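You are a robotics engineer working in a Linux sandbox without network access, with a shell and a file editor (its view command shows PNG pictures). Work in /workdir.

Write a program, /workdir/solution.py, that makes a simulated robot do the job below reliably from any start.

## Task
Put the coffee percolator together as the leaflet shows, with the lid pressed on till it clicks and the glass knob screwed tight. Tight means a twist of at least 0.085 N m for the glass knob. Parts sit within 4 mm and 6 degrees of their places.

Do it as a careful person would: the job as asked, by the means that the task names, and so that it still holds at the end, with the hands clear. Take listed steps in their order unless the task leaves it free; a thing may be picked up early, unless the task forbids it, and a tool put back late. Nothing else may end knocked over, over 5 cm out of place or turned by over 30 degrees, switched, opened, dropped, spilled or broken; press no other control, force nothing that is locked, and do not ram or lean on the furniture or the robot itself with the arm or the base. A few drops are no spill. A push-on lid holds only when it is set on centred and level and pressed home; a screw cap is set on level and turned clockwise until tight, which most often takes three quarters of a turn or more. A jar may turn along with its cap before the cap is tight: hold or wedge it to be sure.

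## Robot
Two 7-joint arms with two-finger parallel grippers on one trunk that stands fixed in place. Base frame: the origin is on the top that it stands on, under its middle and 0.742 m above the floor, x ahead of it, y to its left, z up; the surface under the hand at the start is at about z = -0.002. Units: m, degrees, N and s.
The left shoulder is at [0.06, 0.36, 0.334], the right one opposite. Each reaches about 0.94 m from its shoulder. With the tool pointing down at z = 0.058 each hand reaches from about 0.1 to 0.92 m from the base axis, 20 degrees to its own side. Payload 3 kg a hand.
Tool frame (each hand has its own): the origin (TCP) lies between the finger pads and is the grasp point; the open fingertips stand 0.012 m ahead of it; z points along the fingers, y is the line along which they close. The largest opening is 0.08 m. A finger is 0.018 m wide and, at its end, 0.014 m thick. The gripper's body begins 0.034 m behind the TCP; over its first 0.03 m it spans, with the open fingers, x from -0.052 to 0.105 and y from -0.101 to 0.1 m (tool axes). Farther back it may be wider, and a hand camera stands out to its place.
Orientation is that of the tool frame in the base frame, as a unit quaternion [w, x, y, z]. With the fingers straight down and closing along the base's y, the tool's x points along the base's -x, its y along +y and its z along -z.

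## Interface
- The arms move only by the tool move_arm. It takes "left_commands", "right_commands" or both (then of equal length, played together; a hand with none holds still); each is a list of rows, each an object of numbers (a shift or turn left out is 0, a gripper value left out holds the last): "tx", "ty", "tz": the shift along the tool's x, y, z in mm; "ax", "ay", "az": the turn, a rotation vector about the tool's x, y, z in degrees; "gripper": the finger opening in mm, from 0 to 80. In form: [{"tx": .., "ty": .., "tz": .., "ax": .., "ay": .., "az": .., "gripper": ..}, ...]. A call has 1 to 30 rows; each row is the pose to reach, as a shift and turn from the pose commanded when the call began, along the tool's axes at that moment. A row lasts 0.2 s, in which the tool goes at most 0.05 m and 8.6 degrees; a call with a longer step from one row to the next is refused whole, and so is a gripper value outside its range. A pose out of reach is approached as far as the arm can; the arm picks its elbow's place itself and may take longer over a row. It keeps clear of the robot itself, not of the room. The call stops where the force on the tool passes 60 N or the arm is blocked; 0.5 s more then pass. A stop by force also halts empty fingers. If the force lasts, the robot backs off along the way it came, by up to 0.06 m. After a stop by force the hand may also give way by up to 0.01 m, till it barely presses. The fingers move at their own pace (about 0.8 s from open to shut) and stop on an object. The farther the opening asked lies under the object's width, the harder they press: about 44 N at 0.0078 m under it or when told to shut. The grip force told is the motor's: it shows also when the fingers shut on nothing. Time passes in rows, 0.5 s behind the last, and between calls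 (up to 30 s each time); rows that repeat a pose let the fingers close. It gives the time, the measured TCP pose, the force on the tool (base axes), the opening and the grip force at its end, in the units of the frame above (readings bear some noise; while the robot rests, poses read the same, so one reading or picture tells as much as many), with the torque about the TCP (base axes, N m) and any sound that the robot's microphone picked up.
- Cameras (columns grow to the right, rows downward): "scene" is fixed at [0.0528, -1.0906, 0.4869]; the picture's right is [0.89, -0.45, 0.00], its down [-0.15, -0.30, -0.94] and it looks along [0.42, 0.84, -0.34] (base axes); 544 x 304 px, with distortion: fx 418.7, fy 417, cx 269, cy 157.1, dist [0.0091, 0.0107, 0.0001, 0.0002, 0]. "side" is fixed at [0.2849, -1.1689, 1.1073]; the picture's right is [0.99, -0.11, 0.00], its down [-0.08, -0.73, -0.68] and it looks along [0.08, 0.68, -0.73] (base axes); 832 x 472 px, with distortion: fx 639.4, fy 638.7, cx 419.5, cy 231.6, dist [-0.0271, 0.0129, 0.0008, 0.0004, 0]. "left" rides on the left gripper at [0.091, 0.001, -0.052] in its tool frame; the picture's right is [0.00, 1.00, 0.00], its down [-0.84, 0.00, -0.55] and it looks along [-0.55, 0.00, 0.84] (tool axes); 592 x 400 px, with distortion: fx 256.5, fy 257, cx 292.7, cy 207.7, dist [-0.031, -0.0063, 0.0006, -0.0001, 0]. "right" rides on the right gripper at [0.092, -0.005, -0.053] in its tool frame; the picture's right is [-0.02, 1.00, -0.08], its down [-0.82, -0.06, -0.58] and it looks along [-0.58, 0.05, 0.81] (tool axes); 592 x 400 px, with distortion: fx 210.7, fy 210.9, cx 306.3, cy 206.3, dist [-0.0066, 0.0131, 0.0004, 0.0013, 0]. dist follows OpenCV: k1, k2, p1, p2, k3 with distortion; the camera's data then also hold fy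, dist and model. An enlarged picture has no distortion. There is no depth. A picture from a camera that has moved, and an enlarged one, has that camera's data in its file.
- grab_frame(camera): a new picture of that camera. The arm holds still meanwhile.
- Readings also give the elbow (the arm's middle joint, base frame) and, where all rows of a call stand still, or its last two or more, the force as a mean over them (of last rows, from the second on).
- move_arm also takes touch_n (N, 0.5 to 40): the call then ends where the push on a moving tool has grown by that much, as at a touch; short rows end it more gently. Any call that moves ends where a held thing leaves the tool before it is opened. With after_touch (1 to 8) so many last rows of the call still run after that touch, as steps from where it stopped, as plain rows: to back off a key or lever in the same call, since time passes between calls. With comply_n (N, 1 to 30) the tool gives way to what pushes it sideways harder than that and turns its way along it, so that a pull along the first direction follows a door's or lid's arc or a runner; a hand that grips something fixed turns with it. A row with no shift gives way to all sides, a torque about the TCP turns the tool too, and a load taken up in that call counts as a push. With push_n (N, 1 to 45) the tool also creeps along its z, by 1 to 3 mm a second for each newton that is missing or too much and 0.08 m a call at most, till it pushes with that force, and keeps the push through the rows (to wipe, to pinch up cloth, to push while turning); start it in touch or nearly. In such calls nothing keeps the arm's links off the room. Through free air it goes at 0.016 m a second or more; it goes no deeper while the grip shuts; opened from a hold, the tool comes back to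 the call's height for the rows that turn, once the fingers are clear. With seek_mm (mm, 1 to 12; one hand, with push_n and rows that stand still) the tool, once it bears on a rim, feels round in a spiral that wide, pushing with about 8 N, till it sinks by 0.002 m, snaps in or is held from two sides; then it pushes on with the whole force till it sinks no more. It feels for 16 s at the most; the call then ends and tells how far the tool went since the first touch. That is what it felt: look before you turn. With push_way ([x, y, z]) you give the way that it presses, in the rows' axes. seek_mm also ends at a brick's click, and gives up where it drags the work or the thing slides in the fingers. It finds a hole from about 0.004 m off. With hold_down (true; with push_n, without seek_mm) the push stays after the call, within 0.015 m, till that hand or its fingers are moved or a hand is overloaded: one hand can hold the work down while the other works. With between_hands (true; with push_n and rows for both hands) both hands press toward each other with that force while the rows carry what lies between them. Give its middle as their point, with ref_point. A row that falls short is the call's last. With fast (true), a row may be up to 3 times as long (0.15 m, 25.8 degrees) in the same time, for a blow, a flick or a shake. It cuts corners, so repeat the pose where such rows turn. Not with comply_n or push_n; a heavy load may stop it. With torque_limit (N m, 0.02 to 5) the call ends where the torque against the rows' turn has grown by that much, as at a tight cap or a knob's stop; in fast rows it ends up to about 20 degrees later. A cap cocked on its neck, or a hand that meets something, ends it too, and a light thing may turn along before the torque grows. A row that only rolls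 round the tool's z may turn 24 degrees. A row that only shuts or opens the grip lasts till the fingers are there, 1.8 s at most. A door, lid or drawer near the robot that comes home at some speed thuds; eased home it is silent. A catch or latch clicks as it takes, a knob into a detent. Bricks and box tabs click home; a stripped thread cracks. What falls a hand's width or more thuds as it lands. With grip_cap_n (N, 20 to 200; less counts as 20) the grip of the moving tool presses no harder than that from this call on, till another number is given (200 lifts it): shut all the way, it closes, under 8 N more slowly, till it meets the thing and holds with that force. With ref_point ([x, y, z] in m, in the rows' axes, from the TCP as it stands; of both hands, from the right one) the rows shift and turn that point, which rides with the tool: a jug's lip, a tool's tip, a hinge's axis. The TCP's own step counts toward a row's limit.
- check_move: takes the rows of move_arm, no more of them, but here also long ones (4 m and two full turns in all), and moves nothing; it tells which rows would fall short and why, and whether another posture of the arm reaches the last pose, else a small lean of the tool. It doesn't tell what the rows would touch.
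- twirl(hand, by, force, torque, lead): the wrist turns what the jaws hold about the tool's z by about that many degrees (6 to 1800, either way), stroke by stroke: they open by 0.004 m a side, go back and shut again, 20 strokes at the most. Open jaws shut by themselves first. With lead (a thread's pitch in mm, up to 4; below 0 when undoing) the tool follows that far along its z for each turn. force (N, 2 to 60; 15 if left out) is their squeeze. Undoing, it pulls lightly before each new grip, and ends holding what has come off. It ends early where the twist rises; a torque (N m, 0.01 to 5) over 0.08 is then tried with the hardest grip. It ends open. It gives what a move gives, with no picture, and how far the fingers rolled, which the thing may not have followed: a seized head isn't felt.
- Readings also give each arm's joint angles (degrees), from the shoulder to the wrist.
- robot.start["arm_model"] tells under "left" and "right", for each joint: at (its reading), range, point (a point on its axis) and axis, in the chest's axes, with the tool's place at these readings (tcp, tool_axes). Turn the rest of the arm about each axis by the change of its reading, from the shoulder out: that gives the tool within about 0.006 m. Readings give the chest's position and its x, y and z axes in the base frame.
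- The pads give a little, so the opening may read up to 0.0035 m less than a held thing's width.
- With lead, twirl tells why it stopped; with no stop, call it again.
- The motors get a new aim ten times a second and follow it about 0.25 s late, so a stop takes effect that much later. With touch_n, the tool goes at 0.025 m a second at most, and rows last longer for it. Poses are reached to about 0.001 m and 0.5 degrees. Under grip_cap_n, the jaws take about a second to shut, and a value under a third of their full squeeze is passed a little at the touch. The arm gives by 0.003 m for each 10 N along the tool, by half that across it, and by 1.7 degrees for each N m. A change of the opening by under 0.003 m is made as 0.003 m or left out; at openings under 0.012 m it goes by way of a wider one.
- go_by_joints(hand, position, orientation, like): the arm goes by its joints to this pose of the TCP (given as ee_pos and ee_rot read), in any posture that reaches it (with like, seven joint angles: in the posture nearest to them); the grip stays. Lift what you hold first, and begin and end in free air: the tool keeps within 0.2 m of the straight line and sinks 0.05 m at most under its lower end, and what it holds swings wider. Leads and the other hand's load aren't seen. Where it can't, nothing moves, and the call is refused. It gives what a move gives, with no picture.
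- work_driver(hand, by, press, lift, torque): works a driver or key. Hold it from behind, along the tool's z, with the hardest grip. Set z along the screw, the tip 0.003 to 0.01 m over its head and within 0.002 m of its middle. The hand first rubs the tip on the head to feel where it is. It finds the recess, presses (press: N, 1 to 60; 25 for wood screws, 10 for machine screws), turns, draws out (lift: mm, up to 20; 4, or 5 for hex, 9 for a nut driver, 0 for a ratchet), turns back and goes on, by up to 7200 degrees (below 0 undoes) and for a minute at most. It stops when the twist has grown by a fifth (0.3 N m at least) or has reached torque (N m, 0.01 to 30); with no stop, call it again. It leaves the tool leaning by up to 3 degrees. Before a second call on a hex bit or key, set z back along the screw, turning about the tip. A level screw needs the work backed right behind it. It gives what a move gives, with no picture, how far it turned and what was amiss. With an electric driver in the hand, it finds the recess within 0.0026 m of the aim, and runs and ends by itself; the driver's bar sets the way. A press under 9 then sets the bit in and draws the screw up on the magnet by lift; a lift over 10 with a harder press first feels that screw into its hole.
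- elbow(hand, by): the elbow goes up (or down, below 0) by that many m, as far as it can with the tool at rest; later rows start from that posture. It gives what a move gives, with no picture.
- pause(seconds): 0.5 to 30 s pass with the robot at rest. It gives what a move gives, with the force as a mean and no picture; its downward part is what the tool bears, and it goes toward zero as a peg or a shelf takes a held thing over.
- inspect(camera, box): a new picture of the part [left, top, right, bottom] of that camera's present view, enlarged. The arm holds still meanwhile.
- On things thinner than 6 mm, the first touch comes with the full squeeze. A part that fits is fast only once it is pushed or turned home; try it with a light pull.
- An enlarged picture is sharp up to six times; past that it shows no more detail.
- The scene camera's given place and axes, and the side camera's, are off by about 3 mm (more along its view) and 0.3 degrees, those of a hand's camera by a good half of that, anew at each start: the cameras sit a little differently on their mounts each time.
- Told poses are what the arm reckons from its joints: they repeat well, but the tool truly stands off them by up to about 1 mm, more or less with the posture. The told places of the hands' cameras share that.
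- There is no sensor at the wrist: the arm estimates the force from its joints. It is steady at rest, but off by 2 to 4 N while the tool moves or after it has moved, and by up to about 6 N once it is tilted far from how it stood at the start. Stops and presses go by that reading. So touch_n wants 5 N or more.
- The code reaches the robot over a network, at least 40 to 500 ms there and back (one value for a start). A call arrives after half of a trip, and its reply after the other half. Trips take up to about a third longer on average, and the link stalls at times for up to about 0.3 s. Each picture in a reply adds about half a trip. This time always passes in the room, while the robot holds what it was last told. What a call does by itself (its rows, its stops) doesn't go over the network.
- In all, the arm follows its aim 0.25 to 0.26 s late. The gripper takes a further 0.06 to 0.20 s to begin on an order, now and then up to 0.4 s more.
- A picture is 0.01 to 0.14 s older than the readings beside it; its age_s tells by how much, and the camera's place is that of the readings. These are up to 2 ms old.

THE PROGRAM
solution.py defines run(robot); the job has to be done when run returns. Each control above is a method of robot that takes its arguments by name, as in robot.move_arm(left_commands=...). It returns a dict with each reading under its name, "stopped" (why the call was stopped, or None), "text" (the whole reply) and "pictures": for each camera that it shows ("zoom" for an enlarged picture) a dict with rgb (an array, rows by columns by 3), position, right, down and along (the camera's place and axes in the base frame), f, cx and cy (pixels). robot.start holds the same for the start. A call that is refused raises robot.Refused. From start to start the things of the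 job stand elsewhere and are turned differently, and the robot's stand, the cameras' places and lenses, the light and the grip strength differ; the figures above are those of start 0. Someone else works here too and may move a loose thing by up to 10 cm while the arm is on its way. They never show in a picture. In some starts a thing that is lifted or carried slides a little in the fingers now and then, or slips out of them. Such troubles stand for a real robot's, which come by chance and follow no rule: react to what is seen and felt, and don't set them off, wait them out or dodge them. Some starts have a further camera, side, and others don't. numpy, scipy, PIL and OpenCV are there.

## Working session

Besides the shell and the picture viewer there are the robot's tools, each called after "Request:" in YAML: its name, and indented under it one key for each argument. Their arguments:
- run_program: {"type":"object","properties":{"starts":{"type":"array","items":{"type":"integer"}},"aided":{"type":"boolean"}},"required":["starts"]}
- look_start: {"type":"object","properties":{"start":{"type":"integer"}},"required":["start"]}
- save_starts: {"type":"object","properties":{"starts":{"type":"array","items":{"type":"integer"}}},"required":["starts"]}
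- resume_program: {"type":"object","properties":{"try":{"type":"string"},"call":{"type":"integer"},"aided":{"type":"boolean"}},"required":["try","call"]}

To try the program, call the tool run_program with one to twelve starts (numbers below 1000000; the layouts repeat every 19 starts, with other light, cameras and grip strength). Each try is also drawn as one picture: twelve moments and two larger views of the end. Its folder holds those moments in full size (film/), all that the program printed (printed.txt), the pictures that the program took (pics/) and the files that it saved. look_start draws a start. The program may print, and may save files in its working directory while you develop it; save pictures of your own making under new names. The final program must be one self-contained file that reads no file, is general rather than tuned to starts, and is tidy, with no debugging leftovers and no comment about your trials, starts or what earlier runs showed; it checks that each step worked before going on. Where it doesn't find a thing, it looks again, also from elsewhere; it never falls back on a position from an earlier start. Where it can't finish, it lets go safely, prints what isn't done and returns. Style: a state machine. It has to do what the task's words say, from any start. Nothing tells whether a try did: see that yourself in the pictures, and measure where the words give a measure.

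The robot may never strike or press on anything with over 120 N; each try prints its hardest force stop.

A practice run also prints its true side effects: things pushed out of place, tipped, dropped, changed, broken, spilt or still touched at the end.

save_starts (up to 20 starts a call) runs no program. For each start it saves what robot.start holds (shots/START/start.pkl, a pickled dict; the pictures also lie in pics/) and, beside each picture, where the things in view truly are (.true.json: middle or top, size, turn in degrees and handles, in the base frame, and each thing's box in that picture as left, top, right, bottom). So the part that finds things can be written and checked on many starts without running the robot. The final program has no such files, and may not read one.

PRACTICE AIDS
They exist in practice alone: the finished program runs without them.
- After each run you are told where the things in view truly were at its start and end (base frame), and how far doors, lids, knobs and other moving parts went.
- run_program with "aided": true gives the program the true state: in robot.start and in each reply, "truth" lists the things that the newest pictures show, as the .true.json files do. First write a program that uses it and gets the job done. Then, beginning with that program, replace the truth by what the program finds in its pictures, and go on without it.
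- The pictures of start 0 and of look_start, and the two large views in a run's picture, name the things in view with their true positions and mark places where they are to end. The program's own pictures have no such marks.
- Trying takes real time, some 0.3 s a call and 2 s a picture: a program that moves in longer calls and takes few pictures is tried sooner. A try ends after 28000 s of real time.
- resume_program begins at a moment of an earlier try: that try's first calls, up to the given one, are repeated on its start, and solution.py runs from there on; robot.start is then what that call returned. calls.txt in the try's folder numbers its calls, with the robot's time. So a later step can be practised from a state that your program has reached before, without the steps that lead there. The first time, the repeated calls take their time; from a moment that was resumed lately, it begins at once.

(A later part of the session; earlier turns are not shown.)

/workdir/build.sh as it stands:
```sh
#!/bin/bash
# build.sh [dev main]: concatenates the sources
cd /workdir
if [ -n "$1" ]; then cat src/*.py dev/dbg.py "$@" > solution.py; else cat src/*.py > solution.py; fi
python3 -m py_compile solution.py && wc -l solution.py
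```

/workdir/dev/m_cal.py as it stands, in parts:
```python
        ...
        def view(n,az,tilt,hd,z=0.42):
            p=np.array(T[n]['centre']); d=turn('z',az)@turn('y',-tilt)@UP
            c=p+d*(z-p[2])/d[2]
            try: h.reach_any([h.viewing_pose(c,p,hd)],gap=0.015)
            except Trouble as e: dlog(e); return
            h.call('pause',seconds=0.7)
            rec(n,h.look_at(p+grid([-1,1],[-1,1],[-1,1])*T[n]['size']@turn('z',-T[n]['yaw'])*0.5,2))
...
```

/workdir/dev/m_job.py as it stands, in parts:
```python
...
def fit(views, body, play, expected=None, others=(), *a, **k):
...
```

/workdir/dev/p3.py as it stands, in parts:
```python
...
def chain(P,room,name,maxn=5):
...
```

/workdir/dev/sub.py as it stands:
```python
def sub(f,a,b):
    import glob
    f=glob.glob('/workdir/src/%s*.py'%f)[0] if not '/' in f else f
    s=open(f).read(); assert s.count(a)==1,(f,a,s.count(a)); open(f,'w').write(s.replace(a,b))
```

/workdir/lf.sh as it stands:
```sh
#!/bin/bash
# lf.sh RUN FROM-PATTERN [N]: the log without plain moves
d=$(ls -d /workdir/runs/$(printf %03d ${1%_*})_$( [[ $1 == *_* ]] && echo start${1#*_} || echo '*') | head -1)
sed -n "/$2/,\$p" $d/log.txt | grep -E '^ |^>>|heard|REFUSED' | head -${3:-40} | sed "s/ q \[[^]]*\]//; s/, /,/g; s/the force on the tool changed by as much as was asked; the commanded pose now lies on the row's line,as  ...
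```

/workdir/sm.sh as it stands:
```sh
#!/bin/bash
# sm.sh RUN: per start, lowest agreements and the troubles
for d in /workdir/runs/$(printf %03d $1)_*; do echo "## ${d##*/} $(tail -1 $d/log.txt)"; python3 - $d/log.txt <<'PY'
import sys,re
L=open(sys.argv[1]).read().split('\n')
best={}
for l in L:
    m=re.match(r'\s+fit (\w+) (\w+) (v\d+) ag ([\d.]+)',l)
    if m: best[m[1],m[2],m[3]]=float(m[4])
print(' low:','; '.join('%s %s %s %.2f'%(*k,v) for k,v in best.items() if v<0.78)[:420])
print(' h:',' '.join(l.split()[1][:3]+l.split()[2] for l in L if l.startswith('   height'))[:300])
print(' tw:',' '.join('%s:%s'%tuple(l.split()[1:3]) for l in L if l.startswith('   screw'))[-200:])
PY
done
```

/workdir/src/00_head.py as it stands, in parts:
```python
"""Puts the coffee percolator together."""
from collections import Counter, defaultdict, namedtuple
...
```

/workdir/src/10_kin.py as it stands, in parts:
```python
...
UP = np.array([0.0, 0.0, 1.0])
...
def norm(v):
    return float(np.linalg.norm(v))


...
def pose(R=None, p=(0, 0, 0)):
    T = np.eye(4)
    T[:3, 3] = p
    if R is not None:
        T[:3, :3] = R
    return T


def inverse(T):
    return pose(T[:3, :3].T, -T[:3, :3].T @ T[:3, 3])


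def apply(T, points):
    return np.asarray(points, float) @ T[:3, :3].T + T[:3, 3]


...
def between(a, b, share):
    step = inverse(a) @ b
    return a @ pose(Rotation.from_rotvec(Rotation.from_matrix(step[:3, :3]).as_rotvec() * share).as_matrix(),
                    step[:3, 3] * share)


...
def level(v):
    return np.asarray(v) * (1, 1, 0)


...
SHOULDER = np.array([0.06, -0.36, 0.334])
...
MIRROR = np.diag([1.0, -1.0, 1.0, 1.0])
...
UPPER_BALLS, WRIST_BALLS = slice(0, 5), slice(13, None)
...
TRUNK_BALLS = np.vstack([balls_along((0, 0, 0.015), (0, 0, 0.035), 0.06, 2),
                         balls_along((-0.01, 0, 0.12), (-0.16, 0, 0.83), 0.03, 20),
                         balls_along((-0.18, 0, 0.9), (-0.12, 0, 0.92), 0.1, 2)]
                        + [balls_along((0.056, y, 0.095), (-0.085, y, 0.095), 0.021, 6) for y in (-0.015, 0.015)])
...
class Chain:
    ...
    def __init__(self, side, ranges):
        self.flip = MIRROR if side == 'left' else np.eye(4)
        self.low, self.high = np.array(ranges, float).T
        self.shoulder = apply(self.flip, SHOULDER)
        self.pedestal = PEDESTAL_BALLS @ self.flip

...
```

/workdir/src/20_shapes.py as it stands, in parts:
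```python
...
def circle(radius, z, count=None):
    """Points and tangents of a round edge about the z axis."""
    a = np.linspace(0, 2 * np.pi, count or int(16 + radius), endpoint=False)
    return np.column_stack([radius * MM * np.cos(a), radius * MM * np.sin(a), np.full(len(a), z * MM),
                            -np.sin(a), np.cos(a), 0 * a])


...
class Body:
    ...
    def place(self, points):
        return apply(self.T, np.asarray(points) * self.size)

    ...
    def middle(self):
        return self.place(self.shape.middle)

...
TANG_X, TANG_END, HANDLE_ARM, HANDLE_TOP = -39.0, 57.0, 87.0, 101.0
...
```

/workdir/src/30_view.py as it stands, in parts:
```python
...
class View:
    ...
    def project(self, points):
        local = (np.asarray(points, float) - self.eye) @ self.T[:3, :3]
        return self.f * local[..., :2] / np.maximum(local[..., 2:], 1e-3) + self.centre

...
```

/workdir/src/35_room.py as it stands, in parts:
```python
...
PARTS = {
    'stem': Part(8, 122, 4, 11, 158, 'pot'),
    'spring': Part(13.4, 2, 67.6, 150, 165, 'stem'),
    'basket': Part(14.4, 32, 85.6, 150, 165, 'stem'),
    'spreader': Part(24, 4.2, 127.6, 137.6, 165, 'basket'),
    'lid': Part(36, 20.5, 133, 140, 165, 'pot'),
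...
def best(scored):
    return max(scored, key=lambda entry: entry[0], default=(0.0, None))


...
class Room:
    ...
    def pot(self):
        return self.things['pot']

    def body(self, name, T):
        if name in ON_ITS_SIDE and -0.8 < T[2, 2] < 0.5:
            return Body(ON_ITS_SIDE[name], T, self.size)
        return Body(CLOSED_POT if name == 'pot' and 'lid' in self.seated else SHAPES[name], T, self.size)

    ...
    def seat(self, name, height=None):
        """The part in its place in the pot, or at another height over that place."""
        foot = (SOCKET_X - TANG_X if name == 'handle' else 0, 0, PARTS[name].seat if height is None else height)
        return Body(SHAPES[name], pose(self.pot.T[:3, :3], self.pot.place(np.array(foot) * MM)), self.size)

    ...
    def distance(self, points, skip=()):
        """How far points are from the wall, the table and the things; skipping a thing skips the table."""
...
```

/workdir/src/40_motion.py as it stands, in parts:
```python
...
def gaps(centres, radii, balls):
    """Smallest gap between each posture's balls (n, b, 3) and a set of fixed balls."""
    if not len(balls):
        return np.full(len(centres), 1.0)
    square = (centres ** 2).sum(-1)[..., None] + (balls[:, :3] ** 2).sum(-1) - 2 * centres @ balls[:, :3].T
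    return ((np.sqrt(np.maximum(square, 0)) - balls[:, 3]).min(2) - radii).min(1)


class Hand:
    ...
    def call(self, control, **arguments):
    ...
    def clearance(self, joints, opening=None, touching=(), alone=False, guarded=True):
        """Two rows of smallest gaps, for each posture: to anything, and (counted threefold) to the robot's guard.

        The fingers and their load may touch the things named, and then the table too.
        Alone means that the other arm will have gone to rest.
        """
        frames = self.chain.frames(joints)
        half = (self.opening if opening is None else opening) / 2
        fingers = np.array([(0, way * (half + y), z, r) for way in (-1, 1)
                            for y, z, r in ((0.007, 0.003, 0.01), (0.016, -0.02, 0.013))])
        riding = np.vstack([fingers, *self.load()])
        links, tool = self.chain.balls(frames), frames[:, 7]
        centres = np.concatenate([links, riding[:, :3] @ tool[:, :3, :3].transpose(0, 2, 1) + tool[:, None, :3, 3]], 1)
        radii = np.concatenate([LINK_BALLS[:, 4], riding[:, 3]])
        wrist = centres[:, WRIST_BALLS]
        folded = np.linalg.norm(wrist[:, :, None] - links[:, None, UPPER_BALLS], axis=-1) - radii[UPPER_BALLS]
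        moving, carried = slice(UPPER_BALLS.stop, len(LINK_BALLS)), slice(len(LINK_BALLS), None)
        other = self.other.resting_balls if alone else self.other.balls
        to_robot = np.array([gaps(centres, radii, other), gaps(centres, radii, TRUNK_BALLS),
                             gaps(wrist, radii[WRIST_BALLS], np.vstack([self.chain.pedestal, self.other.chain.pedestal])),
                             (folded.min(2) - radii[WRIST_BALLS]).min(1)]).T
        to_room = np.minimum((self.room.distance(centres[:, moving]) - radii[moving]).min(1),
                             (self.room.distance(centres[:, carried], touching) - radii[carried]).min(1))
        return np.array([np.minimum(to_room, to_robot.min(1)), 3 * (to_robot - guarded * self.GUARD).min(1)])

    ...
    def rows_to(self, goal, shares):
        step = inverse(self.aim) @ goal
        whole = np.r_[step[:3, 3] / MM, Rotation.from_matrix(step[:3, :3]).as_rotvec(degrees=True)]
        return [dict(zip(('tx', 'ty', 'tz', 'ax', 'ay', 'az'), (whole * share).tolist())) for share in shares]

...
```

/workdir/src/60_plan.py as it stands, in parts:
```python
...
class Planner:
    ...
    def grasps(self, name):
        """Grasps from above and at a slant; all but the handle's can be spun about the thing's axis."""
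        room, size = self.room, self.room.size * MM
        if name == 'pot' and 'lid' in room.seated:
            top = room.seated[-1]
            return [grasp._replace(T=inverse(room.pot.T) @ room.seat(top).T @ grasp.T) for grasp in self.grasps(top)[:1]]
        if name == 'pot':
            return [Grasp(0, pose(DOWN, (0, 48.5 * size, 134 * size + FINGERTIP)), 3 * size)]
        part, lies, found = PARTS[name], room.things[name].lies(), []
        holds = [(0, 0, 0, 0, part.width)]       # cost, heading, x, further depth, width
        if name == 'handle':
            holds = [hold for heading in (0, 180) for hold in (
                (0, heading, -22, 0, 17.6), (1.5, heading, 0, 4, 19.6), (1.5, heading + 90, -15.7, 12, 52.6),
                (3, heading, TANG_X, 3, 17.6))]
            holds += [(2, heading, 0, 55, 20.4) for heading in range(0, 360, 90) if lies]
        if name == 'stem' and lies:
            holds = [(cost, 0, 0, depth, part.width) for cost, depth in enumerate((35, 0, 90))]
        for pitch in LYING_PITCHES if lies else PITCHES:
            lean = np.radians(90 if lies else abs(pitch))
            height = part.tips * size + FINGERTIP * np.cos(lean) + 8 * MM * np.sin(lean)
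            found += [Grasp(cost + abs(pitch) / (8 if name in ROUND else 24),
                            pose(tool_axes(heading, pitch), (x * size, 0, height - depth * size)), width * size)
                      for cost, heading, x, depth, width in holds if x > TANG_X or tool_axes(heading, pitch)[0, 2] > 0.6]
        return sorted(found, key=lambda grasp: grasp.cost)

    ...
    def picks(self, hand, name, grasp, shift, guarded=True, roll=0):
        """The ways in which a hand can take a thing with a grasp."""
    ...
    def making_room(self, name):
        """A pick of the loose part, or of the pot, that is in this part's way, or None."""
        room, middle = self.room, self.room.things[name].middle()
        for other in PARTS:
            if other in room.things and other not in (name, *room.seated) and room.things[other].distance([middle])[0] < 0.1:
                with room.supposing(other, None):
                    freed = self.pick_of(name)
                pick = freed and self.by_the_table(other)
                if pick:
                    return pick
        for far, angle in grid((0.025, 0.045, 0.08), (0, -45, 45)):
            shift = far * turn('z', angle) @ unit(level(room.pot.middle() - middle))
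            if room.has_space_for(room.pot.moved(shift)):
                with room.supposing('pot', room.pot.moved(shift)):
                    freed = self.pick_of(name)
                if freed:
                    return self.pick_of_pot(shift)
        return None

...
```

```bash
cd /workdir; grep -n "\.shoulder" dev/*.py src/*.py | head -3; awk 'length>120 {print FILENAME": "$0}' src/*.py
```

```text
dev/m_cal.py:26:        b=bearing(T['pot']['centre']-h.chain.shoulder)
dev/m_cal.py:30:                b=bearing(T[n]['centre']-h.chain.shoulder)
dev/t2.py:12:    c=Chain(side,m['range']); print((c.balls(c.frames([0,0,0,90,0,90,0]))[0,[0,3,6,10,12,16,-3]]-c.shoulder).tolist().__repr__()[:0],(c.balls(c.frames([0,0,0,90,0,90,0]))[0,[0,3,6,10,12,16,-3]]-c.shoulder).ravel())
src/20_shapes.py:     'spring': Shape([Cone(0.5, 17.5, 6.8), Cone(0, 18, 4, outlined=False)], [], 'brass', 0.35, [circle(6.7, 0.7), circle(6.7, 17.3)]),
src/30_view.py:     x = np.r_[change[:3, 3], Rotation.from_matrix(change[:3, :3]).as_rotvec(degrees=True), body.size / expected.size - 1]
src/30_view.py:             slopes = np.column_stack([((view.project(b.place(points)) - pixels) * normals).sum(1) for b in nudged]) / 0.01
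src/35_room.py:         return min((level(point - at) for at in (self.pot.middle(), 0 * UP, SHOULDER, apply(MIRROR, SHOULDER))), key=norm)
src/35_room.py:             shade = cv2.remap(cv2.blur(view.smooth, (7, 7)) + 6, pixels, None, cv2.INTER_LINEAR, borderValue=[np.nan] * 3)
src/40_motion.py:                              gaps(wrist, radii[WRIST_BALLS], np.vstack([self.chain.pedestal, self.other.chain.pedestal])),
src/40_motion.py:         return 'no clear posture' not in self.call('check_move', **{self.side + '_commands': self.rows_to(T, [1])})['text']
src/40_motion.py:             rows = max(norm(step[:3, 3]) / (0.2 * speed), np.degrees(Rotation.from_matrix(step[:3, :3]).magnitude()) / 8)
src/50_eyes.py:         _, pot = best(match(view, Body(shape, pot.T, pot.size), 0.015, 0.6 * MM, held, by_colour=False) for shape in shapes)
src/50_eyes.py:             agreeing, seen = best([(agreeing + 0.05, seen)] + [fit([view], body, play, about=view.tool) for body in slid])
src/60_plan.py:             return [grasp._replace(T=inverse(room.pot.T) @ room.seat(top).T @ grasp.T) for grasp in self.grasps(top)[:1]]
src/60_plan.py:                       for cost, heading, x, depth, width in holds if x > TANG_X or tool_axes(heading, pitch)[0, 2] > 0.6]
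src/60_plan.py:             picks = [pick for grasp in grasps for hand in self.hands for pick in self.picks(hand, name, grasp, shift, guarded)]
src/60_plan.py:             if other in room.things and other not in (name, *room.seated) and room.things[other].distance([middle])[0] < 0.1:
```

```bash
cd /workdir/dev; cat > e.py <<'EOF'
from sub import sub
sub('00','"""Puts the coffee percolator together."""','''"""Puts the coffee percolator together: stem, spring, basket, spreader, lid, knob and handle.

The hands' cameras find each thing by fitting a model of its shape to the edges and colours in their pictures.
A planner picks the hand, the grasp and a clear way. The job itself is the state machine `Job` at the end:

    begin -> survey -> approach -> take -> carry -> insert -> (press | screw) -> verify -> accept -> ... -> finish

A part that cannot go straight to its seat goes by `set_down`, or after `shift_pot`. A step that fails leads to
`recover` and then to `examine` or `survey`, which look again. `finish` lets go and tells what is left to do.
"""''')
sub('10',"        self.shoulder = apply(self.flip, SHOULDER)\n","")
sub('20',"[], 'brass', 0.35, [circle(6.7, 0.7)","[], 'brass', 0.35,\n                    [circle(6.7, 0.7)")
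sub('30',"""    x = np.r_[change[:3, 3], Rotation.from_matrix(change[:3, :3]).as_rotvec(degrees=True), body.size / expected.size - 1]""",
"""    x = np.r_[change[:3, 3], turn_vector(change), body.size / expected.size - 1]""")
sub('10',"""def inverse(T):""",'''def turn_vector(T):
    """The rotation vector of a pose, in degrees."""
    return Rotation.from_matrix(T[:3, :3]).as_rotvec(degrees=True)


def inverse(T):''')
sub('10',"""    return a @ pose(Rotation.from_rotvec(Rotation.from_matrix(step[:3, :3]).as_rotvec() * share).as_matrix(),
                    step[:3, 3] * share)""","""    return a @ pose(Rotation.from_rotvec(turn_vector(step) * share, degrees=True).as_matrix(), step[:3, 3] * share)""")
sub('40',"np.degrees(Rotation.from_matrix(step[:3, :3]).magnitude()) / 8","norm(turn_vector(step)) / 8")
sub('40',"Rotation.from_matrix(step[:3, :3]).as_rotvec(degrees=True)]","turn_vector(step)]")
sub('30',"""            slopes = np.column_stack([((view.project(b.place(points)) - pixels) * normals).sum(1) for b in nudged]) / 0.01""",
"""            moves = np.array([view.project(other.place(points)) for other in nudged]) - pixels
            slopes = (moves * normals).sum(-1).T / 0.01""")
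sub('35',"""        return min((level(point - at) for at in (self.pot.middle(), 0 * UP, SHOULDER, apply(MIRROR, SHOULDER))), key=norm)""",
"""        tall = (self.pot.middle(), np.zeros(3), SHOULDER, apply(MIRROR, SHOULDER))
        return min((level(point - at) for at in tall), key=norm)""")
sub('35',"cv2.INTER_LINEAR, borderValue=","cv2.INTER_LINEAR,\n                              borderValue=")
sub('40',"""        to_robot = np.array([gaps(centres, radii, other), gaps(centres, radii, TRUNK_BALLS),
                             gaps(wrist, radii[WRIST_BALLS], np.vstack([self.chain.pedestal, self.other.chain.pedestal])),
""","""        pedestals = np.vstack([self.chain.pedestal, self.other.chain.pedestal])
        to_robot = np.array([gaps(centres, radii, other), gaps(centres, radii, TRUNK_BALLS),
                             gaps(wrist, radii[WRIST_BALLS], pedestals),
""")
sub('40',"""        return 'no clear posture' not in self.call('check_move', **{self.side + '_commands': self.rows_to(T, [1])})['text']""",
"""        reply = self.call('check_move', **{self.side + '_commands': self.rows_to(T, [1])})
        return 'no clear posture' not in reply['text']""")
sub('50',"held, by_colour=False) for shape in shapes)","held, by_colour=False)\n                      for shape in shapes)")
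sub('50',"""            agreeing, seen = best([(agreeing + 0.05, seen)] + [fit([view], body, play, about=view.tool) for body in slid])""",
"""            fits = [fit([view], body, play, about=view.tool) for body in slid]
            agreeing, seen = best([(agreeing + 0.05, seen)] + fits)""")
sub('60',"""            top = room.seated[-1]
            return [grasp._replace(T=inverse(room.pot.T) @ room.seat(top).T @ grasp.T) for grasp in self.grasps(top)[:1]]""",
"""            top, grasp = room.seat(room.seated[-1]), self.grasps(room.seated[-1])[0]
            return [grasp._replace(T=inverse(room.pot.T) @ top.T @ grasp.T)]""")
sub('60',"width in holds if x > TANG_X","width in holds\n                      if x > TANG_X")
sub('60',"for hand in self.hands for pick in self.picks(hand, name, grasp, shift, guarded)]","for hand in self.hands\n                     for pick in self.picks(hand, name, grasp, shift, guarded)]")
sub('60',"""        for other in PARTS:
            if other in room.things and other not in (name, *room.seated) and room.things[other].distance([middle])[0] < 0.1:""",
"""        for other in [part for part in PARTS if part in room.things and part not in (name, *room.seated)]:
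            if room.things[other].distance([middle])[0] < 0.1:""")
EOF
python3 e.py; cd ..; ./build.sh; python3 dev/lint.py; ./build.sh dev/m_job.py
```

```text
2176 solution.py
unused: []
undefined top y
undefined top x
long: []
2319 solution.py
```

Request:
run_program:
  starts: [80,82,92,93,94,101,103,102]
  aided: true

```text
start 80: the program ran to its end; ended at 686 s after 463 calls; force stops 0; side effects: none; picture: runs/049_start80/film.png
truly, at the start (base frame, m): percolator pot middle [0.271, 0.024, 0.057], turned 16.0 degrees; pump stem middle [0.276, -0.231, 0.06], turned -140.0 degrees; brass spring middle [0.168, -0.148, 0.0], turned -130.0 degrees; coffee basket middle [0.024, 0.117, 0.016], turned 104.0 degrees; spreader plate middle [0.307, 0.289, -0.001], turned 138.0 degrees; pot handle middle [0.379, -0.092, 0.039], turned -37.0 degrees; pot lid middle [0.306, -0.43, 0.007], turned -15.0 degrees; glass knob middle [0.175, -0.29, 0.008], turned -47.0 degrees; leaflet middle [0.535, -0.27, 0.116], turned -92.0 degrees
truly, at the end (base frame, m): percolator pot middle [0.274, 0.031, 0.057], turned -12.0 degrees; pump stem middle [0.289, 0.028, 0.064], turned -132.0 degrees; brass spring middle [0.289, 0.028, 0.064], turned -123.0 degrees; coffee basket middle [0.289, 0.028, 0.096], turned 14.0 degrees; pot handle middle [0.361, 0.011, 0.065], turned -12.0 degrees; pot lid middle [0.288, 0.027, 0.131], turned -35.0 degrees; glass knob middle [0.288, 0.027, 0.155], turned -55.0 degrees
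basket: no clear way for the right arm
The percolator is put together.

start 82: the program ran to its end; ended at 835 s after 432 calls; force stops 0; side effects: none; picture: runs/049_start82/film.png
truly, at the start (base frame, m): percolator pot middle [0.325, -0.142, 0.062], turned -158.0 degrees; pump stem middle [0.428, 0.178, 0.065], turned -50.0 degrees; brass spring middle [0.119, -0.196, 0.003], turned -22.0 degrees; coffee basket middle [0.309, 0.04, 0.019], turned 62.0 degrees; spreader plate middle [0.439, 0.323, 0.001], turned -30.0 degrees; pot handle middle [0.133, -0.446, 0.043], turned 73.0 degrees; pot lid middle [0.382, -0.33, 0.01], turned 112.0 degrees; glass knob middle [0.354, -0.058, 0.01], turned 137.0 degrees; leaflet middle [0.597, -0.33, 0.135], turned -91.0 degrees; handle block middle [0.25, -0.489, 0.01], turned -125.0 degrees
truly, at the end (base frame, m): percolator pot middle [0.325, -0.164, 0.062], turned 135.0 degrees; pump stem middle [0.314, -0.154, 0.068], turned -152.0 degrees; brass spring middle [0.314, -0.154, 0.068], turned -50.0 degrees; coffee basket middle [0.315, -0.154, 0.102], turned -58.0 degrees; spreader plate middle [0.315, -0.153, 0.125], turned -157.0 degrees; pot handle middle [0.26, -0.098, 0.07], turned 135.0 degrees; pot lid middle [0.314, -0.153, 0.139], turned 29.0 degrees; glass knob middle [0.314, -0.153, 0.163], turned 140.0 degrees
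The percolator is put together.

start 92: the program ran to its end; ended at 756 s after 395 calls; force stops 0; side effects: none; picture: runs/049_start92/film.png
truly, at the start (base frame, m): percolator pot middle [0.44, -0.087, 0.063], turned 96.0 degrees; pump stem middle [0.343, 0.284, 0.066], turned 178.0 degrees; brass spring middle [0.419, 0.019, 0.004], turned 6.0 degrees; coffee basket middle [0.239, 0.24, 0.021], turned -116.0 degrees; spreader plate middle [0.572, 0.24, 0.003], turned 63.0 degrees; pot handle middle [0.323, -0.16, 0.044], turned 49.0 degrees; pot lid middle [0.415, -0.289, 0.012], turned 87.0 degrees; glass knob middle [0.377, 0.069, 0.012], turned 58.0 degrees; leaflet middle [0.631, -0.274, 0.127], turned -91.0 degrees
truly, at the end (base frame, m): percolator pot middle [0.439, -0.114, 0.063], turned 80.0 degrees; pump stem middle [0.442, -0.098, 0.07], turned 142.0 degrees; brass spring middle [0.442, -0.099, 0.07], turned -15.0 degrees; coffee basket middle [0.442, -0.098, 0.103], turned 165.0 degrees; spreader plate middle [0.442, -0.098, 0.126], turned 43.0 degrees; pot handle middle [0.455, -0.024, 0.071], turned 80.0 degrees; pot lid middle [0.442, -0.099, 0.139], turned 85.0 degrees; glass knob middle [0.442, -0.099, 0.164], turned -17.0 degrees
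The percolator is put together.

start 93: the program ran to its end; ended at 600 s after 387 calls; force stops 0; side effects: none; picture: runs/049_start93/film.png
truly, at the start (base frame, m): percolator pot middle [0.435, 0.047, 0.061], turned -98.0 degrees; pump stem middle [0.256, 0.095, 0.064], turned -104.0 degrees; brass spring middle [0.246, -0.219, 0.003], turned -20.0 degrees; coffee basket middle [0.3, 0.2, 0.019], turned -15.0 degrees; spreader plate middle [0.513, 0.173, 0.001], turned -115.0 degrees; pot handle middle [0.225, 0.0, 0.042], turned 121.0 degrees; pot lid middle [0.471, -0.136, 0.01], turned 78.0 degrees; glass knob middle [0.567, -0.054, 0.01], turned -162.0 degrees; leaflet middle [0.717, -0.187, 0.123], turned -85.0 degrees; handle block middle [0.457, -0.313, 0.01], turned -44.0 degrees
truly, at the end (base frame, m): percolator pot middle [0.45, 0.043, 0.061], turned -149.0 degrees; pump stem middle [0.437, 0.035, 0.067], turned -173.0 degrees; brass spring middle [0.437, 0.035, 0.067], turned -48.0 degrees; coffee basket middle [0.438, 0.034, 0.1], turned -83.0 degrees; spreader plate middle [0.438, 0.034, 0.123], turned -161.0 degrees; pot handle middle [0.372, -0.005, 0.069], turned -149.0 degrees; pot lid middle [0.436, 0.035, 0.136], turned 14.0 degrees; glass knob middle [0.436, 0.035, 0.161], turned -140.0 degrees
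basket: the basket is not where it was
The percolator is put together.

start 94: the program ran to its end; ended at 507 s after 327 calls; force stops 0; side effects: none; picture: runs/049_start94/film.png
truly, at the start (base frame, m): percolator pot middle [0.381, -0.081, 0.067], turned 84.0 degrees; pump stem middle [0.294, -0.219, 0.07], turned 45.0 degrees; brass spring middle [0.462, 0.044, 0.007], turned 136.0 degrees; coffee basket middle [0.219, -0.362, 0.024], turned 67.0 degrees; spreader plate middle [0.502, -0.146, 0.006], turned 9.0 degrees; pot handle middle [0.22, -0.125, 0.048], turned 60.0 degrees; pot lid middle [0.395, 0.207, 0.015], turned -125.0 degrees; glass knob middle [0.407, -0.217, 0.015], turned -81.0 degrees; leaflet middle [0.624, -0.518, 0.141], turned -89.0 degrees; handle block middle [0.377, -0.548, 0.015], turned -76.0 degrees
truly, at the end (base frame, m): percolator pot middle [0.381, -0.084, 0.067], turned 64.0 degrees; pump stem middle [0.387, -0.07, 0.074], turned 52.0 degrees; brass spring middle [0.386, -0.07, 0.074], turned 97.0 degrees; coffee basket middle [0.387, -0.069, 0.108], turned 71.0 degrees; spreader plate middle [0.386, -0.069, 0.13], turned -7.0 degrees; pot handle middle [0.422, 0.0, 0.075], turned 64.0 degrees; pot lid middle [0.388, -0.07, 0.144], turned 180.0 degrees; glass knob middle [0.388, -0.07, 0.169], turned -50.0 degrees
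The percolator is put together.

start 101: the program ran to its end; ended at 673 s after 419 calls; force stops 0; side effects: none; picture: runs/049_start101/film.png
truly, at the start (base frame, m): percolator pot middle [0.325, -0.142, 0.062], turned -158.0 degrees; pump stem middle [0.428, 0.178, 0.065], turned -50.0 degrees; coffee basket middle [0.309, 0.04, 0.019], turned 62.0 degrees; spreader plate middle [0.439, 0.323, 0.001], turned -30.0 degrees; pot handle middle [0.132, -0.447, 0.043], turned 53.0 degrees; pot lid middle [0.382, -0.33, 0.01], turned 112.0 degrees; glass knob middle [0.354, -0.058, 0.01], turned 137.0 degrees; leaflet middle [0.597, -0.33, 0.135], turned -91.0 degrees
truly, at the end (base frame, m): percolator pot middle [0.326, -0.16, 0.062], turned 158.0 degrees; pump stem middle [0.312, -0.155, 0.068], turned -153.0 degrees; coffee basket middle [0.312, -0.155, 0.102], turned 2.0 degrees; spreader plate middle [0.312, -0.154, 0.125], turned -150.0 degrees; pot handle middle [0.24, -0.125, 0.07], turned 158.0 degrees; pot lid middle [0.312, -0.154, 0.139], turned 69.0 degrees; glass knob middle [0.312, -0.154, 0.163], turned 167.0 degrees
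lid: it slipped out of the fingers
The percolator is put together.

start 103: the program ran to its end; ended at 1127 s after 558 calls; force stops 0; side effects: none; picture: runs/049_start103/film.png
truly, at the start (base frame, m): percolator pot middle [0.245, -0.109, 0.058], turned -87.0 degrees; pump stem middle [0.512, 0.081, 0.061], turned -43.0 degrees; brass spring middle [0.219, -0.283, 0.0], turned 172.0 degrees; coffee basket middle [0.266, 0.102, 0.016], turned -81.0 degrees; spreader plate middle [0.467, -0.006, -0.002], turned -20.0 degrees; pot handle middle [0.355, -0.226, 0.04], turned 81.0 degrees; pot lid middle [0.352, -0.342, 0.007], turned 93.0 degrees; glass knob middle [0.212, -0.445, 0.007], turned -104.0 degrees; handle block middle [0.321, -0.513, 0.025], turned 72.0 degrees; leaflet middle [0.577, -0.497, 0.128], turned -100.0 degrees
truly, at the end (base frame, m): percolator pot middle [0.257, -0.139, 0.058], turned 135.0 degrees; pump stem middle [0.246, -0.128, 0.065], turned 154.0 degrees; brass spring middle [0.246, -0.128, 0.065], turned 40.0 degrees; coffee basket middle [0.245, -0.128, 0.099], turned 135.0 degrees; spreader plate middle [0.245, -0.127, 0.122], turned -164.0 degrees; pot handle middle [0.192, -0.073, 0.066], turned 135.0 degrees; pot lid middle [0.246, -0.128, 0.135], turned -45.0 degrees; glass knob middle [0.246, -0.128, 0.16], turned -72.0 degrees
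handle: it does not go in
The percolator is put together.

start 102: the program ran to its end; ended at 771 s after 452 calls; force stops 0; side effects: none; picture: runs/049_start102/film.png
truly, at the start (base frame, m): percolator pot middle [0.289, -0.149, 0.066], turned 124.0 degrees; pump stem middle [0.416, 0.016, 0.069], turned 105.0 degrees; brass spring middle [0.193, 0.25, 0.007], turned -133.0 degrees; coffee basket middle [0.258, -0.006, 0.024], turned 54.0 degrees; spreader plate middle [0.369, 0.17, 0.006], turned 137.0 degrees; pot handle middle [0.485, -0.33, 0.048], turned -134.0 degrees; pot lid middle [0.463, -0.137, 0.014], turned 22.0 degrees; glass knob middle [0.253, -0.384, 0.015], turned 43.0 degrees; leaflet middle [0.714, -0.39, 0.135], turned -90.0 degrees; handle block middle [0.434, -0.488, 0.015], turned -72.0 degrees
truly, at the end (base frame, m): percolator pot middle [0.289, -0.151, 0.066], turned 114.0 degrees; pump stem middle [0.282, -0.137, 0.073], turned 79.0 degrees; brass spring middle [0.283, -0.138, 0.073], turned -113.0 degrees; coffee basket middle [0.283, -0.138, 0.107], turned 50.0 degrees; spreader plate middle [0.284, -0.138, 0.13], turned 69.0 degrees; pot handle middle [0.251, -0.066, 0.074], turned 114.0 degrees; pot lid middle [0.283, -0.137, 0.144], turned -6.0 degrees; glass knob middle [0.283, -0.137, 0.169], turned -115.0 degrees
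spring: the spring is not where it was
handle: it slipped out of the fingers
The percolator is put together.
```

```bash
cd /workdir && ./sm.sh 49 | head -60; wc -l src/*; ./lf.sh 49_103 "== insert handle" 40 | cut -c1-220
```

```text
## 049_start101 seated 7 cpu 113
 low: measure knob v69 0.74; measure handle v82 0.75
 h: ste3.5 spr119.0 bas85.2 spr127.1 lid134.9 kno164.0 han28.2
 tw: 134:0.01 267:0.04 400:-0.01 531:-0.03 576:-0.02 602:0.01 624:0.14 630:0.02 641:0.16 648:0.19 654:0.25
## 049_start102 seated 7 cpu 144
 low: take spring v27 0.23; measure knob v69 0.68; measure handle v81 0.70; measure handle v83 0.41; measure handle v82 0.66
 h: ste5.0 spr118.1 bas86.7 spr128.2 lid135.6 kno166.2 han31.7 han31.7 han31.5
 tw: 136:-0.06 180:-0.03 266:0.03 401:0.03 451:0.05 573:-0.03 600:-0.08 627:-0.03 654:-0.04 681:0.02 708:-0.08 734:-0.13 750:0.04 776:0.1 783:0.3 789:0.4
## 049_start103 seated 7 cpu 217
 low: measure handle v90 0.44; measure handle v89 0.70
 h: ste4.3 spr118.6 bas85.4 spr127.6 lid133.6 kno163.9 han32.9 han32.4 han32.4 han32.3 han32.1 han32.4 han32.4 han32.2 han32.4 han32.1 han32.2 han25.7
 tw: 22:0.0 51:-0.07 187:0.02 324:0.01 408:0.04 543:0.0 581:-0.06 608:-0.01 626:0.08 633:0.09 639:0.26 646:0.12 652:0.35
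## 049_start80 seated 7 cpu 114
 low: see_pot closed v82 0.77
 h: ste3.5 spr110.6 bas85.9 spr126.1 lid133.3 kno165.0 han27.7
 tw: 22:0.02 120:0.03 259:-0.03 396:0.04 470:0.0 578:-0.03 608:-0.01 637:0.11 644:0.04 669:0.19 676:0.13 683:0.15 691:0.09
## 049_start82 seated 7 cpu 130
 low: take handle v84 0.75
 h: ste4.5 spr118.1 bas86.8 spr128.0 lid135.4 kno163.8 han28.8
 tw: 11:0.03 145:-0.01 193:-0.09 327:-0.04 460:-0.02 471:0.14 478:-0.11 578:-0.1 594:0.17 601:0.06 618:0.1 625:0.35
## 049_start92 seated 7 cpu 113
 low: 
 h: ste4.1 spr111.1 bas86.5 spr133.0 spr128.6 lid135.1 kno166.5 han28.3
 tw: 69:-0.02 90:-0.04 118:0.03 173:-0.05 225:0.04 357:-0.01 384:0.03 451:-0.04 572:0.01 600:0.03 623:-0.04 650:0.04 674:-0.05 690:0.05 721:0.28 728:0.13 735:0.25
## 049_start93 seated 7 cpu 61
 low: take basket v34 0.04
 h: ste3.1 spr110.5 bas84.2 spr125.9 lid133.7 kno164.2 han25.5
 tw: 10:0.02 104:0.0 115:-0.07 142:-0.01 274:-0.01 290:-0.03 317:-0.02 328:-0.03 446:0.02 571:0.04 600:0.03 629:0.05 658:0.14 666:0.08 673:0.14 680:0.13 688:0.34
## 049_start94 seated 7 cpu 58
 low: 
 h: ste4.2 spr110.5 bas86.1 spr128.5 lid134.6 kno164.7 han28.5
 tw: 136:0.03 272:-0.02 407:0.0 542:0.19 550:0.09 557:-0.01 586:0.04 614:-0.02 644:0.02 653:0.12 660:0.34 667:0.17
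    19 src/00_head.py
   210 src/10_kin.py
   255 src/20_shapes.py
   237 src/30_view.py
   217 src/35_room.py
   403 src/40_motion.py
   197 src/50_eyes.py
   243 src/60_plan.py
   395 src/70_job.py
  2176 total
 see_seat closed v95 ag 0.93 at [245.5 -126.2 -7.6] d [0. 0.1 -0.2] yaw 134.2 s 0.959
 height handle 32.9
 see_held handle v96 ag 1.00 at [181.7 -59.9 29.] d [0.5 -0.3 -0.7] tilt 0.6 yaw 134.3 s 0.950
 height handle 32.4
 see_held handle v97 ag 1.00 at [181.4 -59.9 29.1] d [0.1 0. -0.1] tilt 0.2 yaw 134.3 s 0.951
 height handle 32.4
 see_held handle v98 ag 1.00 at [181.3 -59.9 29.1] d [0.1 -0. -0.1] tilt 0.1 yaw 134.3 s 0.951
 height handle 32.3
 see_held handle v99 ag 1.00 at [181.3 -59.8 29.1] d [0. -0. -0.] yaw 134.4 s 0.950
 height handle 32.1
 see_held handle v100 ag 1.00 at [180.8 -60.4 29.4] d [-0. 0. 0.] yaw 134.4 s 0.950
 height handle 32.4
 see_held handle v101 ag 1.00 at [181.5 -60.6 29.3] d [0.1 -0. -0.1] yaw 134.4 s 0.950
 height handle 32.4
 see_held handle v102 ag 1.00 at [182.6 -59.2 29.4] d [-0. -0. -0.] yaw 134.4 s 0.950
 height handle 32.2
 see_held handle v103 ag 1.00 at [180.9 -59.1 29.2] d [-0. 0. 0.] yaw 134.4 s 0.950
 height handle 32.4
 see_held handle v104 ag 1.00 at [180.1 -59.8 29.] d [0. 0. -0.] yaw 134.4 s 0.950
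 height handle 32.1
 see_held handle v105 ag 1.00 at [180.1 -60.8 29.2] d [0. 0. -0.] yaw 134.4 s 0.951
 height handle 32.2
 see_held handle v106 ag 1.00 at [180.7 -61.6 29.1] d [0. -0. -0.] yaw 134.4 s 0.951
>> handle: it does not go in
 see_held handle v107 ag 1.00 at [350. 47.4 62.4] d [-0. 0.5 0.7] tilt 0.2 yaw 90.2 s 0.955
 see_pot closed v108 ag 1.00 at [246. -126.7 -7.3] d [0.2 -0.1 0.3] yaw 134.9 s 0.959
 search handle v109..110 168 score 0.64 (([349., 48., 40.]),'tilt 0 yaw 90') cpu 7
 search handle v111..112 168 score 0.67 (([349., 48., 40.]),'tilt 0 yaw 89') cpu 8
 measure handle v112 ag 0.84 at [349.6 48.1 -9.3] d [0.1 -0. -1.1] yaw 89.2 s 0.968
 measure handle v111 ag 0.92 at [349.6 48. -9.3] d [-0. -0.1 0.] yaw 89.2 s 0.968
 measure handle v112 ag 0.86 at [349.6 48.4 -9.3] d [0. 0.3 0.] yaw 89.2 s 0.968
 locate handle (([350., 48., 40.]),0) true ([0.349,0.033,0.04],90.0,0)
 take handle v113 ag 0.91 at [349.4 48.3 -8.9] d [-0.1 0.2 0.4] yaw 89.6 s 0.961
 take handle v114 ag 0.90 at [349.4 48.4 -9.6] d [-0. 0.1 -0.7] yaw 89.7 s 0.965
 take handle v114 ag 0.90 at [349.4 48.6 -10.3] d [-0. -0.3 1.5] yaw 89.7 s 0.969
 see_held handle v115 ag 0.83 at [141.7 -62. 113.9] d [-0.1 -0.2 0.] tilt 0.1 yaw 134.5 s 0.968
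 see_pot closed v116 ag 0.98 at [245.9 -127. -7.7] d [-0.1 -0.3 -0.3] yaw 134.8 s 0.959
 see_seat closed v117 ag 1.00 at [245.8 -127.1 -7.6] d [-0.1 -0.1 0.] yaw 134.6 s 0.959
 height handle 25.7
 see_pot closed v118 ag 0.82 at [246.5 -127.2 -7.9] d [0.1 -0. -0.2] yaw 134.6 s 0.959
```

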